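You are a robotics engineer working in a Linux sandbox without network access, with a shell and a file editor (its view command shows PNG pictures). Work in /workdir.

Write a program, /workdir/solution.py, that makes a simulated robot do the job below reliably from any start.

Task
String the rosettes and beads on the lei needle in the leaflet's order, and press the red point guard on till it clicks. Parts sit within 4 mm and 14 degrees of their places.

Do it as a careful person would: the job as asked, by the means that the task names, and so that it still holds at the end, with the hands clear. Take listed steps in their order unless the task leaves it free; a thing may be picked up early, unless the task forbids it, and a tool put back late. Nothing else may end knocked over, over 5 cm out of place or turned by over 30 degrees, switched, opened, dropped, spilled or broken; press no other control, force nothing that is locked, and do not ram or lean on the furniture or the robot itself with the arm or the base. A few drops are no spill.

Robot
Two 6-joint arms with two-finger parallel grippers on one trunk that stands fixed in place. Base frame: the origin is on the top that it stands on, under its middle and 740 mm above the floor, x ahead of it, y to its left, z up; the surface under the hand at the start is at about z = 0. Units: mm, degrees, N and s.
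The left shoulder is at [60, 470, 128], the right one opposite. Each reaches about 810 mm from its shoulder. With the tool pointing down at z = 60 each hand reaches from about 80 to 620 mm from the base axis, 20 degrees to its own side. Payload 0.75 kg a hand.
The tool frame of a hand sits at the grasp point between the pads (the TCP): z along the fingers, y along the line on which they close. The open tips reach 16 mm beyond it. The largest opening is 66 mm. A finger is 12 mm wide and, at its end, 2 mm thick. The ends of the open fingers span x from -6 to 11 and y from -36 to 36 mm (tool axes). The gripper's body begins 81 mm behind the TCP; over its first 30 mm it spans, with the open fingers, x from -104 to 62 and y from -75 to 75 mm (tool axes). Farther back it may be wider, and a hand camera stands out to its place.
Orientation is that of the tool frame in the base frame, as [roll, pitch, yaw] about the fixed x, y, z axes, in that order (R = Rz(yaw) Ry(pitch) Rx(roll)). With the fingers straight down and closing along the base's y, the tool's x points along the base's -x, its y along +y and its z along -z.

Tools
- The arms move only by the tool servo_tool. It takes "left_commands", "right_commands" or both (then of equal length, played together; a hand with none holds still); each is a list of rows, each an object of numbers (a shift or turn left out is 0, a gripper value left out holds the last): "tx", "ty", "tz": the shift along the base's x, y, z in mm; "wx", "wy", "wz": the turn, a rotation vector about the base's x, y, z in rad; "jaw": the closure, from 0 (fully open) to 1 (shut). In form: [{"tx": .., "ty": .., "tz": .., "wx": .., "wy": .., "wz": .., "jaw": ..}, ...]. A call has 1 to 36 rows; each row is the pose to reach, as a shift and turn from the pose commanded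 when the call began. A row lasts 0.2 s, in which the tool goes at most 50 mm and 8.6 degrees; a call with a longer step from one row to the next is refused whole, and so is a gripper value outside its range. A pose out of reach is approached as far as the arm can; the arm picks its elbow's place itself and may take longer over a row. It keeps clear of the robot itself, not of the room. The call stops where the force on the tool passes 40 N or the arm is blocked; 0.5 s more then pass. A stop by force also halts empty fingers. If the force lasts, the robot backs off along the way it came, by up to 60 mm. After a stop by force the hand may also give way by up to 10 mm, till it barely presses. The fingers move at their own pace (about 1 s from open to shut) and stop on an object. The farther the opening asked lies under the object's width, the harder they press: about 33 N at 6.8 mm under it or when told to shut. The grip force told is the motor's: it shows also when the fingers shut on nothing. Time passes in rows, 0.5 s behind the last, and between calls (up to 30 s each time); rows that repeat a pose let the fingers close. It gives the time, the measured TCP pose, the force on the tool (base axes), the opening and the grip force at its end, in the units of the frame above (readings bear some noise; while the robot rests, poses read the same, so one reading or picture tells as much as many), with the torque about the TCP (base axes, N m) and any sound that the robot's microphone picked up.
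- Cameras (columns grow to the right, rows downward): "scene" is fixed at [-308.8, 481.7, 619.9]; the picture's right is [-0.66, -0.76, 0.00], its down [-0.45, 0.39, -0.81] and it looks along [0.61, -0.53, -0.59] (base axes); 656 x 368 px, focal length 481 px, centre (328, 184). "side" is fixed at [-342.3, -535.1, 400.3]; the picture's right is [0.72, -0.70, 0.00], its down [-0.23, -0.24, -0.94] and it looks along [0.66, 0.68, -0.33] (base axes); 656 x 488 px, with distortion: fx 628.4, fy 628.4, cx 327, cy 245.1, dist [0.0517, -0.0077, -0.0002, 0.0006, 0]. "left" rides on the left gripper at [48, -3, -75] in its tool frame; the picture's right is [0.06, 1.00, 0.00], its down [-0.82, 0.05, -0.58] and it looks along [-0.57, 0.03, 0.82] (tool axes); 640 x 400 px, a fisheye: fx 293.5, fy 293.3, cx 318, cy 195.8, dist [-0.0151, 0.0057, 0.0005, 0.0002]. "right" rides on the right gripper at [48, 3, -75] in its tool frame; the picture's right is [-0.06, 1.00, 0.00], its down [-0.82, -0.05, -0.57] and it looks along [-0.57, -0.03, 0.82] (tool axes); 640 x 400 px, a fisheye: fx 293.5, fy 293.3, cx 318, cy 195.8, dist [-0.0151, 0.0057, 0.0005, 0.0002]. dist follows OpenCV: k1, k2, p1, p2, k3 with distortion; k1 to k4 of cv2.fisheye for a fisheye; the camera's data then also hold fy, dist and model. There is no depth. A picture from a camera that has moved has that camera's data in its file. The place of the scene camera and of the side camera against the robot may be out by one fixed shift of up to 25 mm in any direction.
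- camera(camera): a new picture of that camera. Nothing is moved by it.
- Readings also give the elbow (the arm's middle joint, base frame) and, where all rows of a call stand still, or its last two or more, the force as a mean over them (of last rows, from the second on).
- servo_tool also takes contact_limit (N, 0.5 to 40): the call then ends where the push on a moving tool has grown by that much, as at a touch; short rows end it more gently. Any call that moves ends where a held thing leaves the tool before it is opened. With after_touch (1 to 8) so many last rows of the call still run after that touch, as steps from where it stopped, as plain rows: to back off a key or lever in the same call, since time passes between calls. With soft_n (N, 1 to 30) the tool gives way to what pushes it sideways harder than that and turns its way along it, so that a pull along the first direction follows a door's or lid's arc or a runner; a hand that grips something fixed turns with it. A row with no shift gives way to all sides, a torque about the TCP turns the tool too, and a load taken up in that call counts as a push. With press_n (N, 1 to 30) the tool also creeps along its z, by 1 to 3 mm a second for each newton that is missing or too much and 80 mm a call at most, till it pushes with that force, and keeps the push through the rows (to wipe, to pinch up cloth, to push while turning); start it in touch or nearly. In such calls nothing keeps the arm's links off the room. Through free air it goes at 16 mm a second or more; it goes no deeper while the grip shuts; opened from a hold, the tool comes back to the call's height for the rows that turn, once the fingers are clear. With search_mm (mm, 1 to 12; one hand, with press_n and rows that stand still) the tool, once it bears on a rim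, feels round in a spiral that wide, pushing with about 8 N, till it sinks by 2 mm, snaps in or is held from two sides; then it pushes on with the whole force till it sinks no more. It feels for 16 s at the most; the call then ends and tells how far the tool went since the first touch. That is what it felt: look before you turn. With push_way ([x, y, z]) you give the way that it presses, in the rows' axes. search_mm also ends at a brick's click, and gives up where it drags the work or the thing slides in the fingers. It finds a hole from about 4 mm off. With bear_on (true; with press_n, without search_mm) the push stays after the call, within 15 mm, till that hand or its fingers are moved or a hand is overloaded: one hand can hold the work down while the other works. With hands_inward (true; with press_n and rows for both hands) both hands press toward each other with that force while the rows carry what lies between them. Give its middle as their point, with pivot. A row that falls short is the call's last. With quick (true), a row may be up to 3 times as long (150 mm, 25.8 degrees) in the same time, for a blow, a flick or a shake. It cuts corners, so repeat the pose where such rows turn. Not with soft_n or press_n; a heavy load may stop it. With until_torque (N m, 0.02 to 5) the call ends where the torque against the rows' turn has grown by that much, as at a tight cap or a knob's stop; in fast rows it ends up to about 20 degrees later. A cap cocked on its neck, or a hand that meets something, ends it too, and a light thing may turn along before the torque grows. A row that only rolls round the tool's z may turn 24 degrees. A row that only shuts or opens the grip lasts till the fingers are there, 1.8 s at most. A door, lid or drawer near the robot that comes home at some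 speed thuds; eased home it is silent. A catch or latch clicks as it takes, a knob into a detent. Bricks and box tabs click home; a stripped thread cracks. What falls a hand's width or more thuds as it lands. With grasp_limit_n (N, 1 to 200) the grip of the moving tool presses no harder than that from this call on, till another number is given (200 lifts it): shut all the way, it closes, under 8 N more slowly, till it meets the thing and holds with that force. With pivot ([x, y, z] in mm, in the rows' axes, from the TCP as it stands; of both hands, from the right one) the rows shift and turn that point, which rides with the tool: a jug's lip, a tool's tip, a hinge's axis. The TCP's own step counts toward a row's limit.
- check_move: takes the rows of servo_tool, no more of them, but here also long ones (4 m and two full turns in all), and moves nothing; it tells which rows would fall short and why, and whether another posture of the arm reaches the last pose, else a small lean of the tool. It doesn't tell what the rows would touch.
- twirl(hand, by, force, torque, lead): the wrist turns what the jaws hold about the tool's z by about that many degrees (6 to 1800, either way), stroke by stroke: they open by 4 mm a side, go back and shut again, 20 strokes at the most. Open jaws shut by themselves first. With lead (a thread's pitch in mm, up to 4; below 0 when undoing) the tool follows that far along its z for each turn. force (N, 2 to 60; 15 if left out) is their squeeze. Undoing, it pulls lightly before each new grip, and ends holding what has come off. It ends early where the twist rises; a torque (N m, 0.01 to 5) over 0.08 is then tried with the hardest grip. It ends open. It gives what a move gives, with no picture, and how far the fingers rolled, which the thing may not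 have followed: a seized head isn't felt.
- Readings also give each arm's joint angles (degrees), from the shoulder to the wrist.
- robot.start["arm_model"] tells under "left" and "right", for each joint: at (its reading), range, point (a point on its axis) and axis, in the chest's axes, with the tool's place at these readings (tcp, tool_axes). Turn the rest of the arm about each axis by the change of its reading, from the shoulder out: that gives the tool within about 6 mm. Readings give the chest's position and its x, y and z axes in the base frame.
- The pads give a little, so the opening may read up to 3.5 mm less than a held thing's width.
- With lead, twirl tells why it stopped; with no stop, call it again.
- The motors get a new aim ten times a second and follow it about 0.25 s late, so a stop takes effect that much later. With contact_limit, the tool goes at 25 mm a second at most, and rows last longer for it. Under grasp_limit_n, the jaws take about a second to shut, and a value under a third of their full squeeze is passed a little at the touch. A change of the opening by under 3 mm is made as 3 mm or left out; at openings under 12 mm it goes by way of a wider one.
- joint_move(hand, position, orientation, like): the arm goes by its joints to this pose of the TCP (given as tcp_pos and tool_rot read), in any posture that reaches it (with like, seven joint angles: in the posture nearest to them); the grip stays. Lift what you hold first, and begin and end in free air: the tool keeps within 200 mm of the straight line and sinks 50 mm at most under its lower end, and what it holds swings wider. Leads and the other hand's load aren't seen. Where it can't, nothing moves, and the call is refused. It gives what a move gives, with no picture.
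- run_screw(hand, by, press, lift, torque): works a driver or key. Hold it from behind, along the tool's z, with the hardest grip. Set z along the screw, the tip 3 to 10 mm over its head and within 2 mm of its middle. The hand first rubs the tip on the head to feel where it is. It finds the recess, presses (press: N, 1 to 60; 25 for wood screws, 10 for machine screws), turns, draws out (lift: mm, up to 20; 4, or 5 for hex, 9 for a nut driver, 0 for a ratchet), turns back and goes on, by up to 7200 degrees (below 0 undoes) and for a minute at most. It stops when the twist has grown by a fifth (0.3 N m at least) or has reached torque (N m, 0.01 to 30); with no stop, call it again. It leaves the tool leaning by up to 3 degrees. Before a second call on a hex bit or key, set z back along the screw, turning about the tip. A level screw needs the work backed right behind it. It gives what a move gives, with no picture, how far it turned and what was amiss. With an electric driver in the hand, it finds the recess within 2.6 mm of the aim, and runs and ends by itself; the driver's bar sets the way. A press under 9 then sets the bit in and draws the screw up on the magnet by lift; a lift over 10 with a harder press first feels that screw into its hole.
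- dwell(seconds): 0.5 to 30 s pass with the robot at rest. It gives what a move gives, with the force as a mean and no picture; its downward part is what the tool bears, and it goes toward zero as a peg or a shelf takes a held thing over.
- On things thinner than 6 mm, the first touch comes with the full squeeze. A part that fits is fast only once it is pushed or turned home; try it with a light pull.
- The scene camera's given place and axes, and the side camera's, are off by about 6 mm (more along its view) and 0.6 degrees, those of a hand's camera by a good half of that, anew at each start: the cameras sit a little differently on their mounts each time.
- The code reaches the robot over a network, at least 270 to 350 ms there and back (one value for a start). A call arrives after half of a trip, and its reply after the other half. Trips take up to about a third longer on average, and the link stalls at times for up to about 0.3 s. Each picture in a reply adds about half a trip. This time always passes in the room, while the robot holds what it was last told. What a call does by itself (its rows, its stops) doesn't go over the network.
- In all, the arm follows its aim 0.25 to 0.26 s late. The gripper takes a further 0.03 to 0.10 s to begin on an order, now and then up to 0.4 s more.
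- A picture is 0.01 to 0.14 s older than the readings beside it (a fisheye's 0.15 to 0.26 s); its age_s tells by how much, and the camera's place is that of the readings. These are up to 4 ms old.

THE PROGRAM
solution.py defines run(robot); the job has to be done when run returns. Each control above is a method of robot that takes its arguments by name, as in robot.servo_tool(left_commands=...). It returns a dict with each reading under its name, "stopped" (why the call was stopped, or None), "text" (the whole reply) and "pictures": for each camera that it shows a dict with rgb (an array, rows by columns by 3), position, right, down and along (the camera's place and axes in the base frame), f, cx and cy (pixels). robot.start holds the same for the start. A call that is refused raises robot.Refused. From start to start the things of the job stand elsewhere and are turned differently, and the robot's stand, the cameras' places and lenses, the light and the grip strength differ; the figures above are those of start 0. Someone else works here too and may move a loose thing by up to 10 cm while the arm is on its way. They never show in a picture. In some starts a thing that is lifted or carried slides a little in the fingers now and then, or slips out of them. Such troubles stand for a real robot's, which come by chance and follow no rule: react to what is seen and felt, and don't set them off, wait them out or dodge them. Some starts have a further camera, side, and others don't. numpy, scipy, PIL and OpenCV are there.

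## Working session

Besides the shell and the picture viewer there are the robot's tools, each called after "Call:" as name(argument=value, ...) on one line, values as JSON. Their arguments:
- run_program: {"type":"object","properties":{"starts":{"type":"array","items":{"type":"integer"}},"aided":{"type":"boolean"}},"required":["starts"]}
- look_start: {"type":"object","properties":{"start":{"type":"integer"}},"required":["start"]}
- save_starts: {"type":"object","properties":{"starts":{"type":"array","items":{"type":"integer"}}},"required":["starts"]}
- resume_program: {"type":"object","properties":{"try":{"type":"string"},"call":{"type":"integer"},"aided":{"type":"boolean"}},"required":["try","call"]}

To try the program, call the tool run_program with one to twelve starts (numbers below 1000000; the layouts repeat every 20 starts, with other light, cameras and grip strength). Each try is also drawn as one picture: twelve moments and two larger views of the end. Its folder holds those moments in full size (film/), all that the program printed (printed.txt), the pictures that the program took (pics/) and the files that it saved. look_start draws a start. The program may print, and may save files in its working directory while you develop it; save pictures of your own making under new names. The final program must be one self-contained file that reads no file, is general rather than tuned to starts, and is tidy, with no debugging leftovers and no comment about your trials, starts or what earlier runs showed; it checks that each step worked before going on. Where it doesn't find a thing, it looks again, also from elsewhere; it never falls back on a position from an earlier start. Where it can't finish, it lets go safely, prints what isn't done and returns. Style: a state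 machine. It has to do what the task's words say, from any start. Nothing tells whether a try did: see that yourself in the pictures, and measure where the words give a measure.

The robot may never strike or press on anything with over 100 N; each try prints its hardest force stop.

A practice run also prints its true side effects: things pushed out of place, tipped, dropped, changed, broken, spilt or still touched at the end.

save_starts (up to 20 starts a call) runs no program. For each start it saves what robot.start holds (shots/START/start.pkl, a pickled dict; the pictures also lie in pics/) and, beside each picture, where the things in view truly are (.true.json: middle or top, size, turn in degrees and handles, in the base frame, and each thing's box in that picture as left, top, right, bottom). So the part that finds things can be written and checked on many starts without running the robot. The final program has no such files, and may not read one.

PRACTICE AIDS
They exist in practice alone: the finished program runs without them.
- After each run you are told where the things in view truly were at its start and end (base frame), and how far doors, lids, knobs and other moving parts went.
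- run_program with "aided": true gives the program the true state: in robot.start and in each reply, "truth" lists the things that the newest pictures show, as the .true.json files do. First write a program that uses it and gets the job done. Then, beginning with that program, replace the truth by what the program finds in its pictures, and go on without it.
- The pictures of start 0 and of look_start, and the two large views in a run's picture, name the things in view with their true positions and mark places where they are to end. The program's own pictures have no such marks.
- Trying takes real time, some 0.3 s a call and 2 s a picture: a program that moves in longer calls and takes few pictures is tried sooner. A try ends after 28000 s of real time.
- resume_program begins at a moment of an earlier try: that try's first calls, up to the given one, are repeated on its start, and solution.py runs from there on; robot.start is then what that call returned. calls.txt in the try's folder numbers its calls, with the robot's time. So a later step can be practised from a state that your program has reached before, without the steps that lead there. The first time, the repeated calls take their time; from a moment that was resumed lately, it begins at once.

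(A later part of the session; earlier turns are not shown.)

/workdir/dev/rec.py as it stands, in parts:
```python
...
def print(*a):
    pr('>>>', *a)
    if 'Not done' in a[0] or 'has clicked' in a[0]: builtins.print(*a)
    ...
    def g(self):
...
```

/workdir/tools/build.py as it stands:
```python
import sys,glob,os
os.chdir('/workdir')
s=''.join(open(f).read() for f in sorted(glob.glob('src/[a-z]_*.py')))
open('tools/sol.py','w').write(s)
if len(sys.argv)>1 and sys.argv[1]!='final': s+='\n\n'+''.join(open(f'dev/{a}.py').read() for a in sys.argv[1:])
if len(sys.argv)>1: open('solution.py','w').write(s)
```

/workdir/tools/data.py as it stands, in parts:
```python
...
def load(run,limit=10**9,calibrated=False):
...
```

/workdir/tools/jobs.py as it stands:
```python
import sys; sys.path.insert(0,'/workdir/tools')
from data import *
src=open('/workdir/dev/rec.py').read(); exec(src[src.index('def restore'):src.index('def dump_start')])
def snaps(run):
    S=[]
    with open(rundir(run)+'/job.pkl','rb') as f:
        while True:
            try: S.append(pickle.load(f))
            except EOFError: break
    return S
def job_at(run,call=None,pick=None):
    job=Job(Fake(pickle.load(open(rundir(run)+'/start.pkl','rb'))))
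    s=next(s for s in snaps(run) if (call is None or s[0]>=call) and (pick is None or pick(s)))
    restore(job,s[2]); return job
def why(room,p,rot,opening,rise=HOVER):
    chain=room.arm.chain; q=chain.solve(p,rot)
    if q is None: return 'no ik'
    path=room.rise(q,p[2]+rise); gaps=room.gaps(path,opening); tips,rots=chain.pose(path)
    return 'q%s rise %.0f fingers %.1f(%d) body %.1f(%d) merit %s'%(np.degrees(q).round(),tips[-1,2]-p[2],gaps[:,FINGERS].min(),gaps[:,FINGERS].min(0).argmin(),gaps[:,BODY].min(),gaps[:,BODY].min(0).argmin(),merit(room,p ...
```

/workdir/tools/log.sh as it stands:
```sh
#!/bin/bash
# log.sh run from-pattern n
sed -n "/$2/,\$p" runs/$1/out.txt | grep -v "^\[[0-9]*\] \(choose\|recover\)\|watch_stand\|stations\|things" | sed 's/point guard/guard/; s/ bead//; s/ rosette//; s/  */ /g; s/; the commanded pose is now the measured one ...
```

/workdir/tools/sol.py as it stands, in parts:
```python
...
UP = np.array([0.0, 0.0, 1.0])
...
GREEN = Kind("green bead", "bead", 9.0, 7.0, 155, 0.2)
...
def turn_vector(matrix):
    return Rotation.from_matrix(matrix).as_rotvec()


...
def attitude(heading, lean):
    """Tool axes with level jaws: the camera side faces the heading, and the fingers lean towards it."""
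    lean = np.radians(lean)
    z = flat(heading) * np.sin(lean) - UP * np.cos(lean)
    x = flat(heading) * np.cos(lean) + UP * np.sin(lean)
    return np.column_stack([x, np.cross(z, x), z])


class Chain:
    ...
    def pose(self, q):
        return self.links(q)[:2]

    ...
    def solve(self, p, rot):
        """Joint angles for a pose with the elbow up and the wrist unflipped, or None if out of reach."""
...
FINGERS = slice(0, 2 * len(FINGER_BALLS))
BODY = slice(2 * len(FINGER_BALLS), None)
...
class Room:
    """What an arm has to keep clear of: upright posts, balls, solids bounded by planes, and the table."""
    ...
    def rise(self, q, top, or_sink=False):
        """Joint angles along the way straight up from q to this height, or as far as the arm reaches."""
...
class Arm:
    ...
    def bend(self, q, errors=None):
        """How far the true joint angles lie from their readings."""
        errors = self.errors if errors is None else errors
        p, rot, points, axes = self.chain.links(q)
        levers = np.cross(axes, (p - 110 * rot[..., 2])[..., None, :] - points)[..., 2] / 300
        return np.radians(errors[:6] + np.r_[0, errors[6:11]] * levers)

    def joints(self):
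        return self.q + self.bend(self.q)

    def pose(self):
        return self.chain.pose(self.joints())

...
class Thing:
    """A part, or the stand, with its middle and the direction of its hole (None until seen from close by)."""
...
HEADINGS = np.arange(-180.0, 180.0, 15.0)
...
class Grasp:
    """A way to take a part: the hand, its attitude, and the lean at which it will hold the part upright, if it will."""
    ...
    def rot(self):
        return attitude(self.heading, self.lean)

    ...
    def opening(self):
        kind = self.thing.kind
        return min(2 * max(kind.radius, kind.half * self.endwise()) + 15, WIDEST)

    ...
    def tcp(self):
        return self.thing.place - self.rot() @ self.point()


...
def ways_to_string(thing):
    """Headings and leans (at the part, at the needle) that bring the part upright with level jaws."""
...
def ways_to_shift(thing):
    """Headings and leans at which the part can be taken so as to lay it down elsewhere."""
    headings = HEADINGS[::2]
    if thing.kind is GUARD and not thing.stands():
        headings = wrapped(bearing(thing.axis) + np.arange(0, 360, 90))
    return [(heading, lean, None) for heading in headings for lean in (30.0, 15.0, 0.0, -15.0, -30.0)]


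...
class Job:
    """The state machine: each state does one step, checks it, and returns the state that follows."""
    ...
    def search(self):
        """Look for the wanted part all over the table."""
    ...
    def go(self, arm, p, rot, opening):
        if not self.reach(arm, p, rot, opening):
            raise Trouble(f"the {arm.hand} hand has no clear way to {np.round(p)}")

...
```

View /workdir/view/a.png

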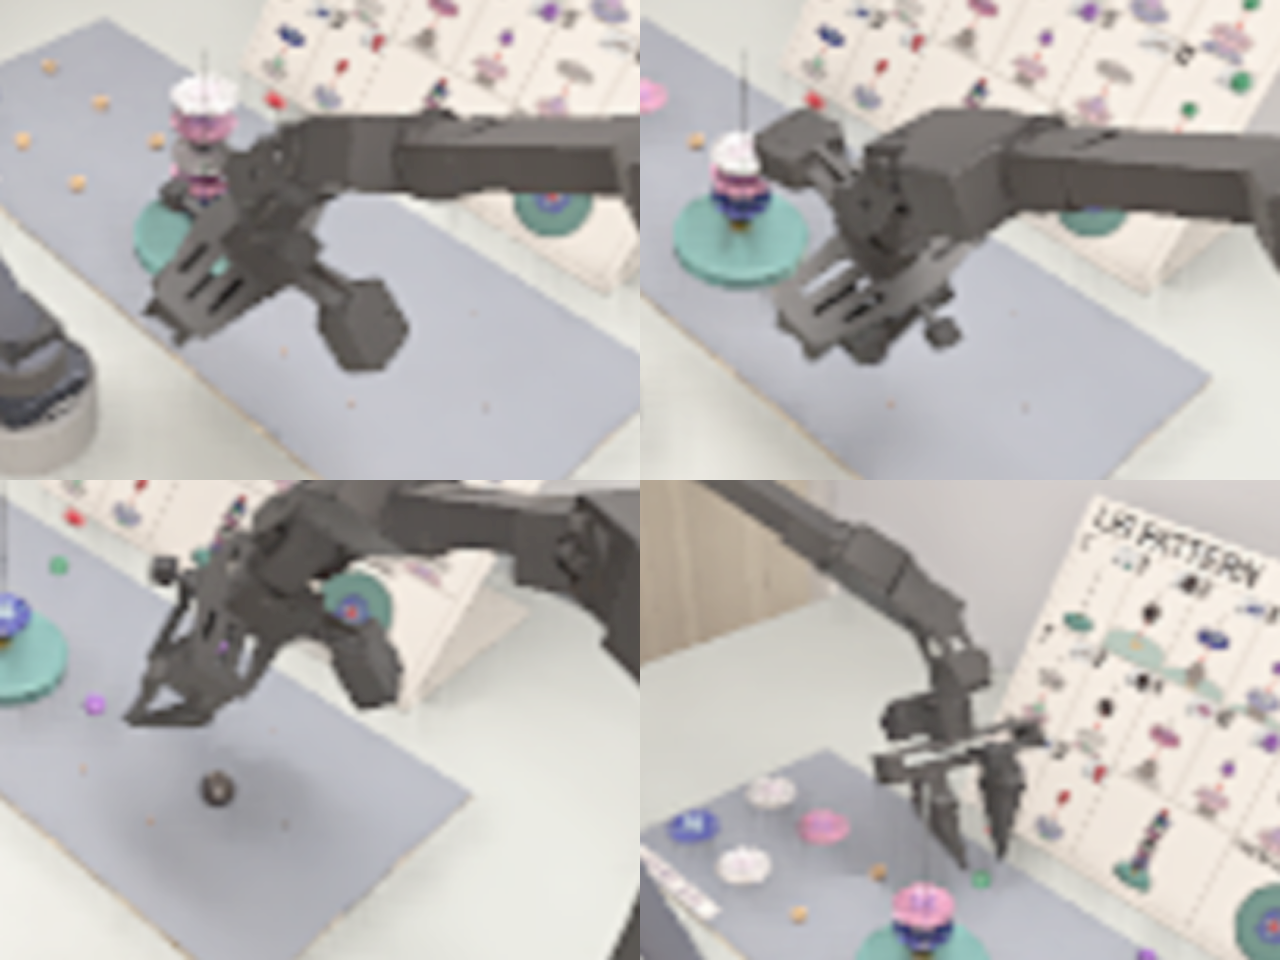

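```bash
cd /workdir && cat > /tmp/d36.py <<'E'
import sys; sys.path.insert(0,'/workdir/tools')
from jobs import *
for s in snaps('030_start36'):
    if s[0]>690: print(s[0],s[1],[(n[:7],p.round(),None if a is None else a.round(2)) for n,p,a in s[2]['loose']])
E
python3 /tmp/d36.py | head -8 | cut -c1-300; tools/log.sh 030_start24 "choose 10" 14
```

```text
700 choose [('point g', array([397., 158.,   7.]), None), ('white r', array([421., 115.,  15.]), None), ('white r', array([420., 183.,  15.]), None)]
704 choose [('point g', array([397., 156.,   7.]), array([-0.05, -1.  , -0.07])), ('white r', array([421., 115.,  15.]), None), ('white r', array([420., 183.,  15.]), None)]
704 recover [('white r', array([421., 115.,  15.]), None), ('white r', array([420., 183.,  15.]), None)]
706 choose [('white r', array([421., 115.,  15.]), None), ('white r', array([420., 183.,  15.]), None)]
706 search [('white r', array([421., 115.,  15.]), None), ('white r', array([420., 183.,  15.]), None)]
711 choose [('white r', array([421., 115.,  15.]), None), ('white r', array([420., 183.,  15.]), None), ('point g', array([396., 157.,  11.]), None)]
716 choose [('white r', array([421., 115.,  15.]), None), ('white r', array([420., 183.,  15.]), None), ('point g', array([396., 156.,   8.]), array([-0.12, -0.98,  0.13]))]
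716 recover [('white r', array([421., 115.,  15.]), None), ('white r', array([420., 183.,  15.]), None)]
[661] inspect 10 green right h-165 l30 u30.0 [111 -328 10]
 inspect v[119, 120] green: d[0.9 -3.3 -5.5] tilt 3 fit 0.25 n[60, 60] m[1, 1] s0.99 | err [9.6 2.8 -2] true [102 -334 7] tilt 0
 OOR ["right hand out of reach, approached as far as the arm can: row 2 (row 2: the arm would meet the robot's body; short by 6.0 mm and 0.0 degrees)"] [47 -7 140 14 79 2
 width 38.7 squeeze 0.1 held None wanted [-2.7 0 13.59]
>>> Setback: the right hand has no clear way to [116 -330 52].
[668] inspect 10 green right h-165 l30 u30.0 [112 -331 5]
 inspect v[121, 122] green: d[0.3 0.1 0.7] tilt 4 fit 0.47 n[60, 30] m[1, 1] s0.99 | err [9.9 2.9 -1.3] true [102 -334 7] tilt 0
 OOR ["right hand out of reach, approached as far as the arm can: row 2 (row 2: the arm would meet the robot's body; short by 13.0 mm and 0.0 degrees)"] [47 -8 141 15 77 
 width 33.3 squeeze 0.1 held None wanted [-2.7 0 13.59]
>>> Setback: the right hand has no clear way to [116 -330 53].
[674] inspect 10 green right h-165 l30 u30.0 [112 -331 6]
 inspect v[123, 124] green: d[-0.3 -0.2 0] tilt 3 fit 0.36 n[60, 60] m[1, 1] s0.97 | err [9.6 2.8 -1.3] true [102 -334 7] tilt 0
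 OOR ["right hand out of reach, approached as far as the arm can: row 2 (row 2: the arm would meet the robot's body; short by 13.0 mm and 0.0 degrees)"] [47 -7 141 15 77 
 width 38.7 squeeze 0.0 held None wanted [-2.7 0 13.59]
```

```bash
cd /workdir && sed -n '/choose 10/,$p' runs/030_start24/out.txt | grep "inspect 10\|OOR" | sed 's/.*would meet/meet/; s/  */ /g' | paste - - | cut -c1-200; grep -h OOR runs/0{24,25,30}*/out.txt | sed 's/.*as far as the arm can: //; s/row [0-9]*//g; s/short by.*degrees//; s/  */ /g' | cut -c1-120 | sort | uniq -c | sort -rn | head -30; cat > /tmp/d24.py <<'E'
import sys; sys.path.insert(0,'/workdir/tools')
from jobs import *
job=job_at('030_start24',668); g=[t for t in job.loose if t.kind is GREEN][0]; print(g.place,g.axis, job.board)
for arm in job.arms:
  room=job.room(arm,g,True)
  for w in ways_to_string(g)+[w for w in ways_to_shift(g) if w[1]!=30]:
    gr=Grasp(arm,g,*w); s=why(room,gr.tcp(),gr.rot(),gr.opening())
    if s!='no ik' and 'None' not in s: print(arm.hand,np.round(w[:2]),w[2],s[:80])
E
python3 /tmp/d24.py
```

```text
[661] inspect 10 green bead right h-165 l30 u30.0 [ 111. -328. 10.]	meet the robot's body; short by 6.0 mm and 0.0 degrees)"] [ 47. -7. 140. 14. 79. 27.]
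[668] inspect 10 green bead right h-165 l30 u30.0 [ 112. -331. 5.]	meet the robot's body; short by 13.0 mm and 0.0 degrees)"] [ 47. -8. 141. 15. 77. 25.]
[674] inspect 10 green bead right h-165 l30 u30.0 [ 112. -331. 6.]	meet the robot's body; short by 13.0 mm and 0.0 degrees)"] [ 47. -7. 141. 15. 77. 25.]
[680] inspect 10 green bead right h0 l-30 uNone [ 112. -331. 6.]	[686] inspect 10 green bead right h30 l-30 uNone [ 110. -332. 8.]
meet the robot's body; short by 7.0 mm and 0.0 degrees)"] [ 53. -7. 140. 9. 79. -161.]	[692] inspect 10 green bead right h-150 l15 uNone [ 108. -333. 7.]
meet the robot's body; short by 13.0 mm and 0.0 degrees)"] [ 48. -23. 142. 3. 79. 18.]	[698] inspect 10 green bead right h0 l-30 uNone [ 111. -331. 7.]
[704] inspect 10 green bead right h30 l-30 uNone [ 110. -332. 8.]	meet the robot's body; short by 12.0 mm and 0.0 degrees)"] [ 51. -8. 140. 9. 80. -163.]
[710] inspect 10 green bead right h30 l-15 uNone [ 109. -332. 8.]	meet the robot's body; short by 19.0 mm and 0.0 degrees)"] [ 59. -23. 144. 6. 76. -153.]
meet the robot's body; short by 15.0 mm and 1.0 degrees)"] [ 59. -23. 144. 6. 76. -153.]	meet the robot's body; short by 10.0 mm and 0.0 degrees)"] [ 60. -19. 146. 6. 70. -153.]
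[718] inspect 10 green bead right h-150 l15 uNone [ 109. -332. 8.]	[723] inspect 10 green bead right h0 l-30 uNone [ 111. -331. 7.]
meet the robot's body; short by 4.0 mm and 0.0 degrees)"] [ 39. -16. 140. 17. 83. -146.]	[730] inspect 10 green bead right h30 l-30 uNone [ 111. -331. 9.]
meet the robot's body; short by 16.0 mm and 0.0 degrees)"] [ 46. -10. 138. 7. 85. -166.]	[736] inspect 10 green bead right h30 l-15 uNone [ 109. -332. 7.]
meet the robot's body; short by 22.0 mm and 0.0 degrees)"] [ 58. -23. 144. 6. 76. -153.]	meet the robot's body; short by 16.0 mm and 0.0 degrees)"] [ 58. -23. 144. 6. 76. -153.]
meet the robot's body; short by 13.0 mm and 0.0 degrees)"] [ 60. -19. 145. 6. 70. -153.]	[744] inspect 10 green bead right h-150 l15 uNone [ 109. -332. 8.]
[758] inspect 10 green bead right h-165 l30 u30.0 [ 110. -329. 10.]	meet the robot's body; short by 12.0 mm and 0.0 degrees)"] [ 48. -7. 140. 14. 79. 26.]
      2  (: the arm would meet the robot's body; )"] [ 59. -23. 144. 6. 76. -153.]
      2  (: the arm would meet the robot's body; )"] [ 58. -23. 144. 6. 76. -153.]
      2  (: the arm would meet the robot's body; )"] [ 31. -20. 142. 8. 78. -155.]
      2  (: the arm would meet the robot's body; )"] [ 30. -20. 142. 8. 78. -157.]
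      2  (: the arm would meet the robot's body; )"] [ 30. -19. 140. 9. 81. -156.]
      1  (: the arm would meet the robot's body; )"] [ 60. -19. 146. 6. 70. -153.]
      1  (: the arm would meet the robot's body; )"] [ 60. -19. 145. 6. 70. -153.]
      1  (: the arm would meet the robot's body; )"] [ 53. -7. 140. 9. 79. -161.]
      1  (: the arm would meet the robot's body; )"] [ 51. -8. 140. 9. 80. -163.]
      1  (: the arm would meet the robot's body; )"] [ 48. -7. 140. 14. 79. 26.]
      1  (: the arm would meet the robot's body; )"] [ 48. -23. 142. 3. 79. 18.]
      1  (: the arm would meet the robot's body; )"] [ 47. -8. 141. 15. 77. 25.]
      1  (: the arm would meet the robot's body; )"] [ 47. -7. 141. 15. 77. 25.]
      1  (: the arm would meet the robot's body; )"] [ 47. -7. 140. 14. 79. 27.]
      1  (: the arm would meet the robot's body; )"] [ 46. -10. 138. 7. 85. -166.]
      1  (: the arm would meet the robot's body; )"] [ 39. -16. 140. 17. 83. -146.]
      1  (: the arm would meet the robot's body; )"] [ 29. -6. 140. 12. 77. 20.]
      1  (: the arm would meet the robot's body; )"] [ 28. -7. 140. 12. 77. 20.]
[ 111.62 -331.18    4.95] [-0.04  0.03  1.  ] [[  -1.     -0.02   -0.   -116.55]
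 [   1.      0.02    0.    376.55]
 [   0.02   -1.     -0.    380.32]
 [  -0.02    1.      0.    279.68]
 [   0.      0.      1.      9.  ]]
right [-180.   30.] 30.0 q[ 42.  -5. 149.  22.  62.  27.] rise 48 fingers 1.4(6) body 8.0(0) merit 1.8297
right [-165.   30.] 30.0 q[ 47.  -3. 146.  17.  64.  21.] rise 48 fingers -0.4(1) body 23.6(0) merit 16.8
right [  0. -30.] None q[  42.   -6.  149.   22.   62. -153.] rise 48 fingers 1.4(1) body 8.0(3) merit 
```

```bash
cd /workdir && grep -h "inspect 10 green" runs/030_start47/out.txt runs/030_start38/out.txt runs/030_start36/out.txt; cat > dev/exp6.py <<'E'
def run(robot):
    job = Job(robot); S = []
    with open('/workdir/runs/030_start24/job.pkl', 'rb') as fh:
        while True:
            try: S.append(pickle.load(fh))
            except EOFError: break
    s = next(s for s in S if s[0] >= 668); arm = job.arms[1]; arm.errors = s[2]['arms'][1][0]
    job.go(arm, np.array([230., -330, 300]), attitude(90, 0), 33)
    out = []; first = True
    for place in ([111.5, -331, 7], [149, -369, 9], [60, -320, 7], [10, -330, 7], [200, -440, 7]):
      for heading in HEADINGS:
        for lean in (45, 30, 15, 0):
            gr = Grasp(arm, Thing(GREEN, np.array(place, float), UP), heading, lean, 30.)
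            q = arm.chain.solve(gr.tcp(), gr.rot())
            if q is None: continue
            down = Room(arm, None, [], []).rise(q, 250)[::-1]
            path = np.vstack([np.linspace(arm.joints(), down[0], 12)[1:], down[1:]])
            P, R = arm.chain.pose(path - arm.bend(path))
            rows = [dict(zip(("tx", "ty", "tz", "wx", "wy", "wz"), map(float, np.r_[p - arm.aim[0], turn_vector(r @ arm.aim[1].T)]))) for p, r in zip(P, R)]
            try: rep = robot.check_move(right_commands=rows)
            except robot.Refused as e: rep = dict(text='REFUSED %s' % e)
            out.append((place, heading, lean, path - arm.bend(path), rep['text']))
            if first: builtins.print({k: v for k, v in rep.items() if k != 'pictures'}); first = False
    pickle.dump(out, open('chk.pkl', 'wb'))
E
python3 tools/build.py rec exp6
```

```text
[761] inspect 10 green bead right h-165 l30 u30.0 [ 151. -367.    8.]
[766] inspect 10 green bead right h2 l-21 u30.0 [ 152. -367.    9.]
[771] inspect 10 green bead right h-150 l30 uNone [ 149. -367.   10.]
[807] inspect 10 green bead right h6 l-18 u30.0 [ 221. -330.   18.]
[696] inspect 10 green bead left h-105 l30 u30.0 [311.  87.  15.]
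[605] inspect 10 green bead right h-150 l30 u30.0 [  -3. -271.   13.]
```

Call:
run_program(starts=[24], aided=true)

```text
start 24: the program ran to its end; ended at 78 s after 192 calls; force stops 0; side effects: none; picture: runs/031_start24/film.png
truly, at the start (base frame, mm): large black bead middle [72.0, -231.0, 11.0], turned 55.0 degrees; blue rosette middle [180.0, 235.0, 21.0], turned -90.0 degrees; purple bead middle [296.0, -290.0, 16.0], turned 99.0 degrees; pink rosette middle [180.0, 75.0, 21.0], turned -90.0 degrees; green bead middle [102.0, -334.0, 7.0], turned 91.0 degrees; white rosette middle [180.0, 155.0, 21.0], turned -90.0 degrees; large black bead middle [117.0, -117.0, 20.0], turned 29.0 degrees; pink rosette middle [270.0, 155.0, 21.0], turned -90.0 degrees; purple bead middle [356.0, -267.0, 16.0], turned 179.0 degrees; white rosette middle [270.0, 235.0, 21.0], turned -90.0 degrees; green bead middle [326.0, -39.0, 16.0], turned 101.0 degrees; blue rosette middle [270.0, 75.0, 21.0], turned -90.0 degrees; point guard middle [311.0, -97.0, 16.0], turned 152.0 degrees; lei leaflet middle [498.0, -85.0, 133.0], turned -91.0 degrees; lei needle board middle [245.0, -50.0, 12.0], turned -90.0 degrees; needle stand middle [210.0, -50.0, 103.0], turned -90.0 degrees
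truly, at the end (base frame, mm): large black bead middle [72.0, -231.0, 11.0], turned 55.0 degrees; blue rosette middle [180.0, 235.0, 21.0], turned -90.0 degrees; purple bead middle [296.0, -290.0, 16.0], turned 99.0 degrees; pink rosette middle [180.0, 75.0, 21.0], turned -90.0 degrees; green bead middle [102.0, -334.0, 7.0], turned 91.0 degrees; white rosette middle [180.0, 155.0, 21.0], turned -90.0 degrees; large black bead middle [117.0, -117.0, 20.0], turned 29.0 degrees; pink rosette middle [270.0, 155.0, 21.0], turned -90.0 degrees; purple bead middle [356.0, -267.0, 16.0], turned 179.0 degrees; white rosette middle [270.0, 235.0, 21.0], turned -90.0 degrees; green bead middle [326.0, -39.0, 16.0], turned 101.0 degrees; blue rosette middle [270.0, 75.0, 21.0], turned -90.0 degrees; point guard middle [311.0, -97.0, 16.0], turned 152.0 degrees; lei needle board middle [245.0, -50.0, 12.0], turned -90.0 degrees; lei leaflet middle [498.0, -85.0, 133.0], turned -91.0 degrees; needle stand middle [210.0, -50.0, 103.0], turned -90.0 degrees
axes)", 'right hand would fall short': "row 26, 27 (row 26: the arm would meet the robot's body; short by 12.0 mm and 0.0 degrees; no clear posture reaches the last pose from here; it does with the tool turned by [-10.0, 0.0, 11.0] degrees about the base axes)", 'truth': [{'name': 'large black bead', 'centre': [72.0, -231.0, 11.0], 'size': [27.0, 27.0, 22.0], 'yaw': 55.0, 'tilt': 180, 'foot_top_z': [0.0, 22.0]}, {'name': 'blue rosette', 'centre': [180.0, 235.0, 21.0], 'size': [48.0, 48.0, 8.0], 'yaw': -90.0, 'tilt': 0, 'foot_top_z': [17.0, 25.0]}, {'name': 'purple bead', 'centre': [296.0, -290.0, 16.0], 'size': [18.0, 18.0, 14.0], 'yaw': 99.0, 'tilt': 0, 'foot_top_z': [9.0, 23.0]}, {'name': 'pink rosette', 'centre': [180.0, 75.0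, 21.0], 'size': [48.0, 48.0, 8.0], 'yaw': -90.0, 'tilt': 0, 'foot_top_z': [17.0, 25.0]}, {'name': 'green bead', 'centre': [102.0, -334.0, 7.0], 'size': [18.0, 18.0, 14.0], 'yaw': 91.0, 'tilt': 0, 'foot_top_z': [0.0, 14.0]}, {'name': 'white rosette', 'centre': [180.0, 155.0, 21.0], 'size': [48.0, 48.0, 8.0], 'yaw': -90.0, 'tilt': 0, 'foot_top_z': [17.0, 25.0]}, {'name': 'large black bead', 'centre': [117.0, -117.0, 20.0], 'size': [27.0, 27.0, 22.0], 'yaw': 29.0, 'tilt': 0, 'foot_top_z': [9.0, 31.0]}, {'name': 'pink rosette', 'centre': [270.0, 155.0, 21.0], 'size': [48.0, 48.0, 8.0], 'yaw': -90.0, 'tilt': 0, 'foot_top_z': [17.0, 25.0]}, {'name': 'purple bead', 'centre': [356.0, -267.0, 16.0], 'size': [18.0, 18.0, 14.0], 'yaw': 179.0, 'tilt': 0, 'foot_top_z': [9.0, 23.0]}, {'name': 'white rosette', 'centre': [270.0, 235.0, 21.0], 'size': [48.0, 48.0, 8.0], 'yaw': -90.0, 'tilt': 0, 'foot_top_z': [17.0, 25.0]}, {'name': 'green bead', 'centre': [326.0, -39.0, 16.0], 'size': [18.0, 18.0, 14.0], 'yaw': 101.0, 'tilt': 0, 'foot_top_z': [9.0, 23.0]}, {'name': 'blue rosette', 'centre': [270.0, 75.0, 21.0], 'size': [48.0, 48.0, 8.0], 'yaw': -90.0, 'tilt': 0, 'foot_top_z': [17.0, 25.0]}, {'name': 'point guard', 'centre': [311.0, -97.0, 16.0], 'size': [14.0, 14.0, 21.0], 'yaw': 152.0, 'tilt': 90, 'foot_top_z': [9.0, 23.0]}, {'name': 'lei needle board', 'centre': [245.0, -50.0, 12.0], 'size': [660.0, 260.0, 23.0], 'yaw': -90.0, 'tilt': 0, 'foot_top_z': [0.0, 23.0]}, {'name': 'lei leaflet', 'centre': [498.0, -85.0, 133.0], 'size': [420.0, 193.0, 265.0], 'yaw': -91.0, 'tilt': 0, 'foot_top_z': [0.0, 265.0]}, {'name': 'needle stand', 'centre': [210.0, -50.0, 103.0], 'size': [110.0, 110.0, 188.0], 'yaw': -90.0, 'tilt': 0, 'foot_top_z': [9.0, 197.0]}]}
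```

```bash
cd /workdir && cat > /tmp/c24.py <<'E'
import sys,re; sys.path.insert(0,'/workdir/tools')
from jobs import *
O=pickle.load(open('runs/031_start24/chk.pkl','rb'))
job=job_at('030_start24',668); arm=job.arms[1]; g=[t for t in job.loose if t.kind is GREEN][0]
room=job.room(arm,g,True)
print(O[5][4][-400:])
last=None
for place,h,l,path,text in O:
    if place!=last: print('\n',place); last=place
    m=re.search(r'fall short: row ([\d, ]+) \(row \d+: (.*?); short by ([\d.]+)',text)
    gaps=room.gaps(path[-1]+arm.bend(path[-1]),33)
    print('h%d l%d q3=%d f%d b%d %s |'%(h,l,np.degrees(path[-1,2]),gaps[FINGERS].min(),gaps[BODY].min(),('X%s%s'%(m[3][:-2],'' if 'body' in m[2] else m[2][:12])) if m else 'OK'),end=' ')
E
python3 /tmp/c24.py
```

```text
right hand would fall short: row 25, 26, 27 (row 25: the arm would meet the robot's body; short by 12.0 mm and 0.0 degrees; no clear posture reaches the last pose from here; it does with the tool turned by [-14.0, -4.0, 4.0] degrees about the base axes)

 [111.5, -331, 7]
h-180 l45 q3=143 f0 b-4 X12 | h-180 l30 q3=149 f2 b9 X5 | h-180 l15 q3=154 f-7 b9 X10 | h-165 l45 q3=139 f0 b-9 OK | h-165 l30 q3=146 f1 b24 X12 | h-165 l15 q3=152 f0 b15 X12 | h-150 l45 q3=136 f-3 b-4 OK | h-150 l30 q3=143 f-2 b30 OK | h-150 l15 q3=150 f-3 b19 X17 | h-135 l45 q3=133 f-5 b-4 OK | h-135 l30 q3=141 f-5 b27 OK | h-135 l15 q3=149 f-6 b17 OK | h-120 l45 q3=132 f-5 b-4 OK | h-120 l30 q3=140 f-5 b24 OK | h-120 l15 q3=149 f-6 b16 OK | h-105 l45 q3=132 f-5 b-4 OK | h-105 l30 q3=140 f-5 b30 OK | h-105 l15 q3=149 f-6 b16 OK | h-90 l45 q3=133 f-5 b-4 X7joint 6 at i | h-90 l30 q3=141 f-5 b30 X7joint 6 at i | h-90 l15 q3=149 f-6 b17 X7joint 6 at i | h-75 l45 q3=135 f-5 b-4 X5joint 6 at i | h-75 l30 q3=142 f-5 b30 X5joint 6 at i | h-75 l15 q3=150 f-6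 b19 X6joint 6 at i | h-60 l45 q3=138 f-5 b-4 X5joint 6 at i | h-60 l30 q3=145 f-5 b29 X5joint 6 at i | h-60 l15 q3=151 f-6 b17 X5joint 6 at i | h-45 l45 q3=142 f-5 b-4 X6joint 6 at i | h-45 l30 q3=148 f-5 b13 X5joint 6 at i | h-45 l15 q3=153 f-6 b10 X6joint 6 at i | h-30 l45 q3=147 f-4 b-4 X5joint 6 at i | h-30 l30 q3=151 f-6 b1 X5joint 6 at i | h-30 l15 q3=155 f-12 b8 X6joint 6 at i | h-15 l45 q3=152 f-13 b-17 X5joint 6 at i | h-15 l30 q3=156 f-17 b-1 X5joint 6 at i | h150 l45 q3=154 f-17 b-18 X11 | h165 l45 q3=148 f-2 b-4 X8 | h165 l30 q3=153 f-9 b0 X6 | h165 l15 q3=156 f-14 b6 X4 | 
 [149, -369, 9]
h-180 l45 q3=140 f-3 b-2 X8 | h-180 l30 q3=147 f-3 b21 X9 | h-180 l15 q3=153 f-7 b14 X12 | h-165 l45 q3=137 f-3 b-2 X6 | h-165 l30 q3=145 f-3 b27 X9 | h-165 l15 q3=152 f-4 b16 X12 | h-150 l45 q3=136 f-3 b-4 X18 | h-150 l30 q3=143 f-3 b26 X7 | h-150 l15 q3=151 f-4 b16 X10 | h-135 l45 q3=135 f-3 b-2 X10 | h-135 l30 q3=143 f-3 b28 X3 | h-135 l15 q3=151 f-4 b16 X9 | h-120 l45 q3=135 f-3 b-2 X10 | h-120 l30 q3=143 f-3 b28 X3 | h-120 l15 q3=151 f-4 b16 X9 | h-105 l45 q3=136 f-3 b-7 X14 | h-105 l30 q3=144 f-3 b27 X5 | h-105 l15 q3=152 f-4 b16 X9 | h-90 l45 q3=139 f-3 b-2 X7joint 6 at i | h-90 l30 q3=146 f-3 b27 X6joint 6 at i | h-90 l15 q3=153 f-4 b17 X6joint 6 at i | h-75 l45 q3=142 f-3 b-2 X3joint 6 at i | h-75 l30 q3=148 f-3 b14 X3joint 6 at i | h-75 l15 q3=154 f-12 b11 X4joint 6 at i | h-60 l45 q3=146 f-3 b-2 X4joint 6 at i | h-60 l30 q3=151 f-11 b3 X4joint 6 at i | h-60 l15 q3=156 f-21 b5 X4joint 6 at i | h-45 l45 q3=151 f-16 b-13 X3joint 6 at i | h-45 l30 q3=155 f-23 b0 X4joint 6 at i | h-30 l45 q3=156 f-25 b-16 X3joint 6 at i | h135 l45 q3=153 f-23 b-16 X8 | h150 l45 q3=148 f-8 b-3 X7 | h150 l30 q3=153 f-17 b0 X11 | h165 l45 q3=144 f-3 b-2 X6 | h165 l30 q3=150 f-5 b8 X10 |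 h165 l15 q3=155 f-16 b10 X13 | 
 [60, -320, 7]
h-180 l45 q3=150 f-6 b-10 X6 | h-180 l30 q3=154 f-11 b-1 X15 | h-165 l45 q3=145 f9 b-5 OK | h-165 l30 q3=150 f0 b5 X4 | h-165 l15 q3=154 f-8 b9 X5 | h-150 l45 q3=140 f17 b-4 OK | h-150 l30 q3=146 f11 b20 OK | h-150 l15 q3=152 f0 b13 X18 | h-135 l45 q3=136 f20 b-4 OK | h-135 l30 q3=143 f19 b30 OK | h-135 l15 q3=150 f9 b21 OK | h-120 l45 q3=134 f23 b-4 OK | h-120 l30 q3=141 f23 b30 OK | h-120 l15 q3=149 f18 b19 OK | h-105 l45 q3=132 f26 b-4 OK | h-105 l30 q3=140 f27 b30 OK | h-105 l15 q3=148 f26 b17 OK | h-90 l45 q3=132 f31 b-4 X8joint 6 at i | h-90 l30 q3=140 f31 b30 X8joint 6 at i | h-90 l15 q3=148 f32 b17 X7joint 6 at i | h-75 l45 q3=132 f28 b-4 X8joint 6 at i | h-75 l30 q3=140 f27 b30 X8joint 6 at i | h-75 l15 q3=149 f26 b17 X8joint 6 at i | h-60 l45 q3=134 f23 b-4 X9joint 6 at i | h-60 l30 q3=141 f23 b30 X7joint 6 at i | h-60 l15 q3=149 f18 b19 X8joint 6 at i | h-45 l45 q3=137 f20 b-4 X9joint 6 at i | h-45 l30 q3=144 f19 b30 X8joint 6 at i | h-45 l15 q3=150 f8 b21 X9joint 6 at i | h-30 l45 q3=140 f17 b-4 X9joint 6 at i | h-30 l30 q3=146 f11 b20 X8joint 6 at i | h-30 l15 q3=152 f0 b13 X8joint 6 at i | h-15 l45 q3=145 f8 b-4 X9joint 6 at i | h-15 l30 q3=150 f0 b5 X8joint 6 at i | h-15 l15 q3=154 f-8 b9 X9joint 6 at i | h0 l45 q3=150 f-6 b-10 X8joint 6 at i | h0 l30 q3=154 f-11 b-1 X8joint 6 at i | h15 l45 q3=156 f-21 b-18 X6joint 6 at i | h165 l45 q3=156 f-21 b-18 X15 | 
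 [10, -330, 7]
h-165 l45 q3=152 f-12 b-16 X8 | h-165 l30 q3=155 f-16 b-1 X10 | h-150 l45 q3=146 f2 b-4 X15 | h-150 l30 q3=151 f-5 b1 X8 | h-150 l15 q3=155 f-12 b8 X12 | h-135 l45 q3=142 f15 b-4 X3 | h-135 l30 q3=148 f6 b14 X10 | h-135 l15 q3=153 f-4 b10 X15 | h-120 l45 q3=138 f17 b-4 X16 | h-120 l30 q3=145 f17 b30 X9 | h-120 l15 q3=151 f4 b18 X9 | h-105 l45 q3=135 f21 b-4 OK | h-105 l30 q3=142 f20 b30 OK | h-105 l15 q3=150 f13 b19 X12 | h-90 l45 q3=133 f25 b-4 X8joint 6 at i | h-90 l30 q3=141 f24 b30 X8joint 6 at i | h-90 l15 q3=149 f22 b17 X8joint 6 at i | h-75 l45 q3=132 f30 b-4 X12joint 6 at i | h-75 l30 q3=140 f29 b30 X10joint 6 at i | h-75 l15 q3=149 f29 b16 X11joint 6 at i | h-60 l45 q3=132 f28 b-4 X12joint 6 at i | h-60 l30 q3=140 f27 b30 X12joint 6 at i | h-60 l15 q3=149 f27 b17 X11joint 6 at i | h-45 l45 q3=133 f23 b-4 X12joint 6 at i | h-45 l30 q3=141 f22 b30 X12joint 6 at i | h-45 l15 q3=149 f19 b18 X12joint 6 at i | h-30 l45 q3=136 f19 b-4 X11joint 6 at i | h-30 l30 q3=143 f19 b30 X11joint 6 at i | h-30 l15 q3=150 f10 b19 X11joint 6 at i | h-15 l45 q3=139 f16 b-4 X13joint 6 at i | h-15 l30 q3=146 f14 b23 X12joint 6 at i | h-15 l15 q3=152 f1 b14 X12joint 6 at i | h0 l45 q3=143 f11 b-4 X10joint 6 at i | h0 l30 q3=149 f2 b8 X11joint 6 at i | h0 l15 q3=154 f-7 b9 X11joint 6 at i | h15 l45 q3=148 f-3 b-5 X11joint 6 at i | h15 l30 q3=153 f-9 b0 X11joint 6 at i | h15 l15 q3=156 f-14 b6 X12joint 6 at i | h30 l45 q3=154 f-18 b-18 X10joint 6 at i | 
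 [200, -440, 7]
h-180 l45 q3=133 f22 b-4 OK | h-180 l30 q3=141 f21 b30 OK | h-180 l15 q3=150 f21 b15 OK | h-165 l45 q3=133 f25 b-4 OK | h-165 l30 q3=141 f24 b30 OK | h-165 l15 q3=149 f25 b15 OK | h-150 l45 q3=134 f20 b-4 OK | h-150 l30 q3=142 f19 b30 OK | h-150 l15 q3=150 f18 b15 X6 | h-135 l45 q3=136 f16 b-4 OK | h-135 l30 q3=143 f15 b30 OK | h-135 l15 q3=151 f9 b16 X7 | h-120 l45 q3=138 f12 b-4 OK | h-120 l30 q3=145 f12 b27 X16 | h-120 l15 q3=152 f0 b16 X12 | h-105 l45 q3=142 f10 b-4 OK | h-105 l30 q3=148 f3 b12 X7 | h-105 l15 q3=154 f-8 b10 X8 | h-90 l45 q3=147 f0 b-4 X5joint 6 at i | h-90 l30 q3=152 f-8 b0 X6joint 6 at i | h-90 l15 q3=156 f-16 b7 X5joint 6 at i | h-75 l45 q3=152 f-15 b-17 X2joint 6 at i | h-75 l30 q3=156 f-20 b-1 X3joint 6 at i | h90 l45 q3=155 f-24 b-18 X6 | h105 l45 q3=150 f-9 b-10 X8 | h105 l30 q3=154 f-15 b-1 X11 | h120 l45 q3=145 f5 b-4 X4 | h120 l30 q3=150 f-4 b4 X9 | h120 l15 q3=155 f-13 b8 X12 | h135 l45 q3=141 f11 b-4 X13 | h135 l30 q3=147 f7 b18 X5 | h135 l15 q3=153 f-4 b11 X11 | h150 l45 q3=137 f14 b-4 OK | h150 l30 q3=144 f13 b30 X16 | h150 l15 q3=151 f4 b17 X5 | h165 l45 q3=135 f18 b-4 OK | h165 l30 q3=142 f17 b30 OK | h165 l15 q3=150 f13 b16 X8 | 
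```

```bash
cd /workdir && n=$(grep -n "does not go over" runs/030_start35/out.txt | head -1 | cut -d: -f1); sed -n "$((n-16)),$((n+9))p" runs/030_start35/out.txt | grep -v "watch_stand\|recover" | sed 's/  */ /g' | cut -c1-170; echo; sed -n "$((n+10)),\$p" runs/030_start35/out.txt | grep "lower\|lay_down\|inspect [0-9]" | head -19 | sed 's/  */ /g' | cut -c1-150; grep stations runs/030_start35/out.txt | sed 's/np.float64//g; s/array//g'
```

```text
[137] lay_down 0 
 lower calls 140-151 short 3.3 start [-3. -0. 54.] lag 4>8 entry 1.45 after 0.82 end [0.2 0.6 3.3] Fz 6.6 rot 1.4
[155] inspect 0 black bead right h0 l30 u30.0 [315. -90. 20.]
 lower calls 163-175 short 0.6 start [-4. -5. 34.] lag 0>5 entry 1.20 after 1.20 end [-0.2 1. 0.6] Fz 0.7 rot 2.0
 lower calls 183-201 short 0.0 start [ 3. -1. 52.] lag -4>-14 entry 1.12 after 1.12 end [-0.5 -0.3 -0.3] Fz 1.2 rot 3.5
[207] inspect 1 blue rosette left h-15 l30 u30.0 [373. 179. 20.]
 lower calls 216-225 short 0.1 start [-4. 4. 36.] lag 3>5 entry 1.71 after 1.71 end [0.1 0.2 0.1] Fz 1.6 rot 2.1
 lower calls 238-253 short 0.5 start [ 0. 3. 55.] lag -1>6 entry 0.81 after 0.81 end [0.2 0.1 0.5] Fz 0.5 rot 2.0
[259] inspect 2 purple bead left h-90 l30 u30.0 [412. 99. 16.]
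 lower calls 267-283 short 0.1 start [-3. 6. 32.] lag -2>5 entry 1.40 after 2.38 end [ 1.4 -0.6 0.1] Fz 1.1 rot 1.4
 lower calls 293-308 short 0.1 start [-1. 3. 55.] lag -1>2 entry 0.63 after 0.63 end [-0.3 0. 0.1] Fz 0.9 rot 2.3
[314] inspect 3 pink rosette left h-15 l30 u30.0 [283. 177. 19.]
 lower calls 320-331 short 0.0 start [-3. 0. 41.] lag 7>8 entry 1.22 after 1.22 end [-0. 0.1 -0.9] Fz 1.6 rot 1.8
 lower calls 343-357 short 0.0 start [ 1. 3. 55.] lag -1>4 entry 0.53 after 0.87 end [-0.6 -0.1 -0. ] Fz 0.5 rot 2.2
[363] inspect 4 green bead right h-180 l30 u30.0 [ 161. -266. 9.]
 lower calls 371-381 short 0.0 start [ 1. -1. 39.] lag 4>7 entry 0.51 after 0.52 end [-0.5 -0.1 -0.1] Fz 1.3 rot 1.2
 lower calls 390-409 short 0.1 start [ 3. -2. 52.] lag -3>-14 entry 0.67 after 0.72 end [-0.2 -0.4 0.1] Fz 0.7 rot 3.7
[415] inspect 5 white rosette left h-105 l30 u30.0 [371. 337. 22.]
 lower calls 423-434 short 0.5 start [-6. 2. 38.] lag 4>8 entry 1.04 after 1.92 end [1.9 0.1 0.5] Fz 1.4 rot 1.2
    stations [((30.0), ([314.45,  53.18,  20.62]), {30.0: ([313.58,  51.88, 197.  ]), 58.0: ([314.18,  52.34, 197.  ])}), ((-15.0), ([314.86,  52.72,  20.75]), {30.0: ([313.84,  53.69, 197.  ]), 58.0: ([314.77,  53.46, 197.  ])})]sed: invalid option -- '1'
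Usage: sed [OPTION]... {script-only-if-no-other-script} [input-file]...

  -n, --quiet, --silent
                 suppress automatic printing of pattern space
      --debug
                 annotate program execution
  -e script, --expression=script
                 add the script to the commands to be executed
  -f script-file, --file=script-file
                 add the contents of script-file to the commands to be executed
  --follow-symlinks
                 follow symlinks when processing in place
  -i[SUFFIX], --in-place[=SUFFIX]
                 edit files in place (makes backup if SUFFIX supplied)
  -l N, --line-length=N
                 specify the desired line-wrap length for the 'l' command
  --posix
                 disable all GNU extensions.
  -E, -r, --regexp-extended
                 use extended regular expressions in the script
                 (for portability use POSIX -E).
  -s, --separate
                 consider files as separate rather than as a single,
                 continuous long stream.
      --sandbox
                 operate in sandbox mode (disable e/r/w commands).
  -u, --unbuffered
                 load minimal amounts of data from the input files and flush
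                 the output buffers more often
  -z, --null-data
                 separate lines by NUL characters
      --help     display this help and exit
      --version  output version information and exit

If no -e, --expression, -f, or --file option is given, then the first
non-option argument is taken as the sed script to interpret.  All
remaining arguments are names of input files; if no input files are
specified, then the standard input is read.

GNU sed home page: <https://www.gnu.org/software/sed/>.
General help using GNU software: <https://www.gnu.org/gethelp/>.
```

```bash
cd /workdir && n=$(grep -n "does not go over" runs/030_start47/out.txt | head -1 | cut -d: -f1); sed -n "$((n-34)),$((n+4))p" runs/030_start47/out.txt | grep -v "watch_stand\|recover\|choose" | sed 's/  */ /g; s/; the commanded pose is now the measured one//' | cut -c1-170
```

```text
 on_needle v[82] white rosette: d[-1.7 0.1 -0.4] tilt 1 fit 0.28 n[46] m[1] s1.00 | err [-2.5 3.8 -0.4] true [259. -49. 105.] tilt 0
>>> The white rosette is on the needle.
[446] inspect 6 black bead right h120 l30 u30.0 [108. -59. 10.]
 inspect v[83, 84] black bead: d[ 0.1 -0.3 0.2] tilt 2 fit 0.11 n[60, 60] m[1, 1] s0.99 | err [-1.9 -0.2 -1.3] true [110. -59. 11.] tilt 180
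 take v[85] black bead: d[-0.3 -0. -0.1] tilt 3 fit 0.04 n[60] m[1] s0.99 | err [-2.2 -0.2 -1.4] true [110. -59. 11.] tilt 180
 lower calls 453-463 short 0.0 start [ 1. -4. 39.] lag 5>5 entry 1.42 after 1.42 end [-0.4 -0.8 -0.6] Fz 1.2 rot 0.7
 width 25.4 squeeze 24.8 held [ 1.03 0. 10. ] wanted [ 0. 0. 10.53]
[469] thread 6 
 check_hold v[87] black bead: d[ 0.1 -0.3 0. ] tilt 2 fit 0.21 n[39] m[1] s1.00 | err [-3.6 2.4 0.2] true [257. -50. 241.] tilt 179
 lower calls 471-489 short 0.0 start [-2. -1. 52.] lag -4>3 entry 0.87 after 0.87 end [-0.2 -0.2 -0.3] Fz 1.5 rot 1.2
 check_hold v[88] black bead: d[0.1 0. 0.1] tilt 1 fit 0.19 n[40] m[1] s1.00 | err [-2.5 2.6 -0.2] true [258. -50. 189.] tilt 180
 on_needle v[89] black bead: d[ 1.1 0.9 -1.4] tilt 1 fit 0.26 n[60] m[1] s0.98 | err [-3.2 2.7 -1.4] true [260. -49. 120.] tilt 180
>>> The black bead is on the needle.
[496] search 7 
[504] inspect 7 pink rosette left h-105 l30 u30.0 [299. 156. 19.]
 inspect v[94, 95] pink rosette: d[-0.1 0.1 -0.4] tilt 24 fit 0.79 n[58, 58] m[1, 1] s1.01 | err [-5. 4. -2.] true [304. 152. 21.] tilt 24
 take v[96] pink rosette: d[-0.1 0.8 0.3] tilt 24 fit 0.61 n[55] m[1] s1.01 | err [-5.1 4.8 -1.7] true [304. 152. 21.] tilt 24
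 lower calls 511-522 short 0.0 start [-0. 1. 35.] lag 1>5 entry 0.97 after 0.97 end [-0.1 -0.1 -0.4] Fz 0.6 rot 0.9
 width 25.0 squeeze 14.5 held None wanted [-2. 0. 12.84]
>>> Setback: the pink rosette is not properly between the fingers.
[527] inspect 7 pink rosette left h-15 l30 u30.0 [299. 156. 19.]
 inspect v[97, 98] pink rosette: d[-3.8 2.8 0.6] tilt 24 fit 0.49 n[57, 52] m[1, 1] s1.01 | err [-6.9 2.8 -1.4] true [302. 156. 21.] tilt 22
 take v[99] pink rosette: d[-0.2 -0.2 0.2] tilt 24 fit 0.42 n[56] m[1] s1.01 | err [-7.1 2.5 -1.2] true [302. 156. 21.] tilt 22
 lower calls 535-547 short 0.3 start [-0. -1. 38.] lag 4>5 entry 1.18 after 1.18 end [ 0.7 -0.3 0.3] Fz 1.1 rot 1.6
 width 31.6 squeeze 13.8 held [-2.64 -0. 11.88] wanted [-2. 0. 12.84]
[561] thread 7 
>>> Setback: the pink rosette does not go over the needle's point.
[564] thread 7 
>>> Setback: the pink rosette does not go over the needle's point.
```

```bash
cd /workdir && grep -v "watch_stand\|recover\|choose\|things\|stations" runs/030_start35/out.txt | head -14 | sed 's/  */ /g' | cut -c1-170; echo; n=$(grep -n "no room to look" runs/030_start31/out.txt | head -1 | cut -d: -f1); sed -n "$((n-9)),$((n+18))p" runs/030_start31/out.txt | grep -v "watch_stand\|recover\|choose" | sed 's/  */ /g; s/; the commanded pose is now the measured one//' | cut -c1-170
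```

```text
[0] survey 0 
[35] sight_needle 0 
[75] inspect 0 black bead right h75 l30 u30.0 [ 480. -222. 18.]
 inspect v[34, 35] black bead: d[ 0.3 -1.2 1.6] tilt 1 fit 0.25 n[60, 60] m[1, 1] s0.99 | err [ 8.4 3.3 -0. ] true [ 472. -227. 20.] tilt 0
 take v[36] black bead: d[ 0.2 0.1 -0.1] tilt 0 fit 0.18 n[60] m[1] s0.99 | err [ 8.5 3.4 -0.1] true [ 472. -227. 20.] tilt 0
 lower calls 83-92 short 0.6 start [-0. -1. 38.] lag 3>3 entry 1.10 after 1.10 end [-0.7 0.6 0.6] Fz 0.6 rot 1.4
 width 25.2 squeeze 22.8 held [-1.26 0. 10.13] wanted [ 0. 0. 10.53]
[100] thread 0 
 check_hold v[38] black bead: d[0.3 0.2 0.1] tilt 10 fit 0.25 n[41] m[1] s1.00 | err [3.6 1.3 0.7] true [313. 49. 240.] tilt 10
 lower calls 102-121 short 7.0 start [ 2. 0. 52.] lag -4>-7 entry 0.67 after 0.81 end [-0.4 0.6 7. ] Fz 3.4 rot 2.7
>>> Setback: the black bead does not go over the needle's point.
[124] thread 0 
>>> Setback: the black bead does not go over the needle's point.
[127] thread 0 

[707] inspect 12 point guard right h-175 l0 uNone [332. -31. 13.]
 inspect v[120, 121] point guard: d[1.6 0.6 2.6] tilt 87 fit 0.09 n[60, 60] m[0, 0] s0.97 | err [ 1.4 0.2 -0.4] true [332. -31. 16.] tilt 90
 take v[122] point guard: d[ 0. 0.1 -0.2] tilt 87 fit 0.23 n[17] m[0] s0.99 | err [ 1.4 0.3 -0.6] true [332. -31. 16.] tilt 90
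 lower calls 713-721 short 0.6 start [-5. -1. 23.] lag -11>-2 entry 1.37 after 1.37 end [-0.2 -1. 0.6] Fz -0.2 rot 0.5
 width 13.1 squeeze 19.4 held [ 0.67 -0. 12.61] wanted [ 0. 0. 12.4]
[725] lay_down 12 
 lower calls 726-740 short 0.8 start [-5. -1. 40.] lag -10>6 entry 1.10 after 1.10 end [0.8 0.1 0.8] Fz 9.9 rot 0.3
[744] inspect 12 point guard right h-179 l-29 u58.0 [315. -71. 16.]
>>> Setback: the right hand has no room to look round [311. -71. 29.].
[749] inspect 12 point guard right h-179 l-29 u58.0 [315. -71. 16.]
>>> Setback: the right hand has no room to look round [311. -71. 29.].
[753] inspect 12 point guard right h-179 l-29 u58.0 [315. -71. 16.]
>>> Setback: the right hand has no room to look round [311. -71. 29.].
[757] inspect 12 point guard right h-179 l0 uNone [315. -71. 16.]
 inspect v[126, 127] point guard: d[ 1.5 -1.3 -0.8] tilt 86 fit 0.11 n[60, 60] m[0, 0] s0.98 | err [ 0.6 -0.1 -0.8] true [316. -72. 16.] tilt 90
 take v[128] point guard: d[ 0.3 0.1 -0.1] tilt 86 fit 0.11 n[38] m[0] s0.99 | err [ 1. 0. -1.] true [316. -72. 16.] tilt 90
 lower calls 763-772 short 0.0 start [-4. -3. 25.] lag -9>-1 entry 1.31 after 1.31 end [-0.1 -1.1 -0.9] Fz 0.3 rot 0.5
 width 13.3 squeeze 20.7 held [ 0.74 0. 11.12] wanted [ 0. 0. 12.4]
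[776] lay_down 12 
 lower calls 777-790 short 0.3 start [-2. -5. 39.] lag -10>5 entry 0.90 after 0.90 end [-0.3 0.7 0.3] Fz 9.5 rot 0.4
```

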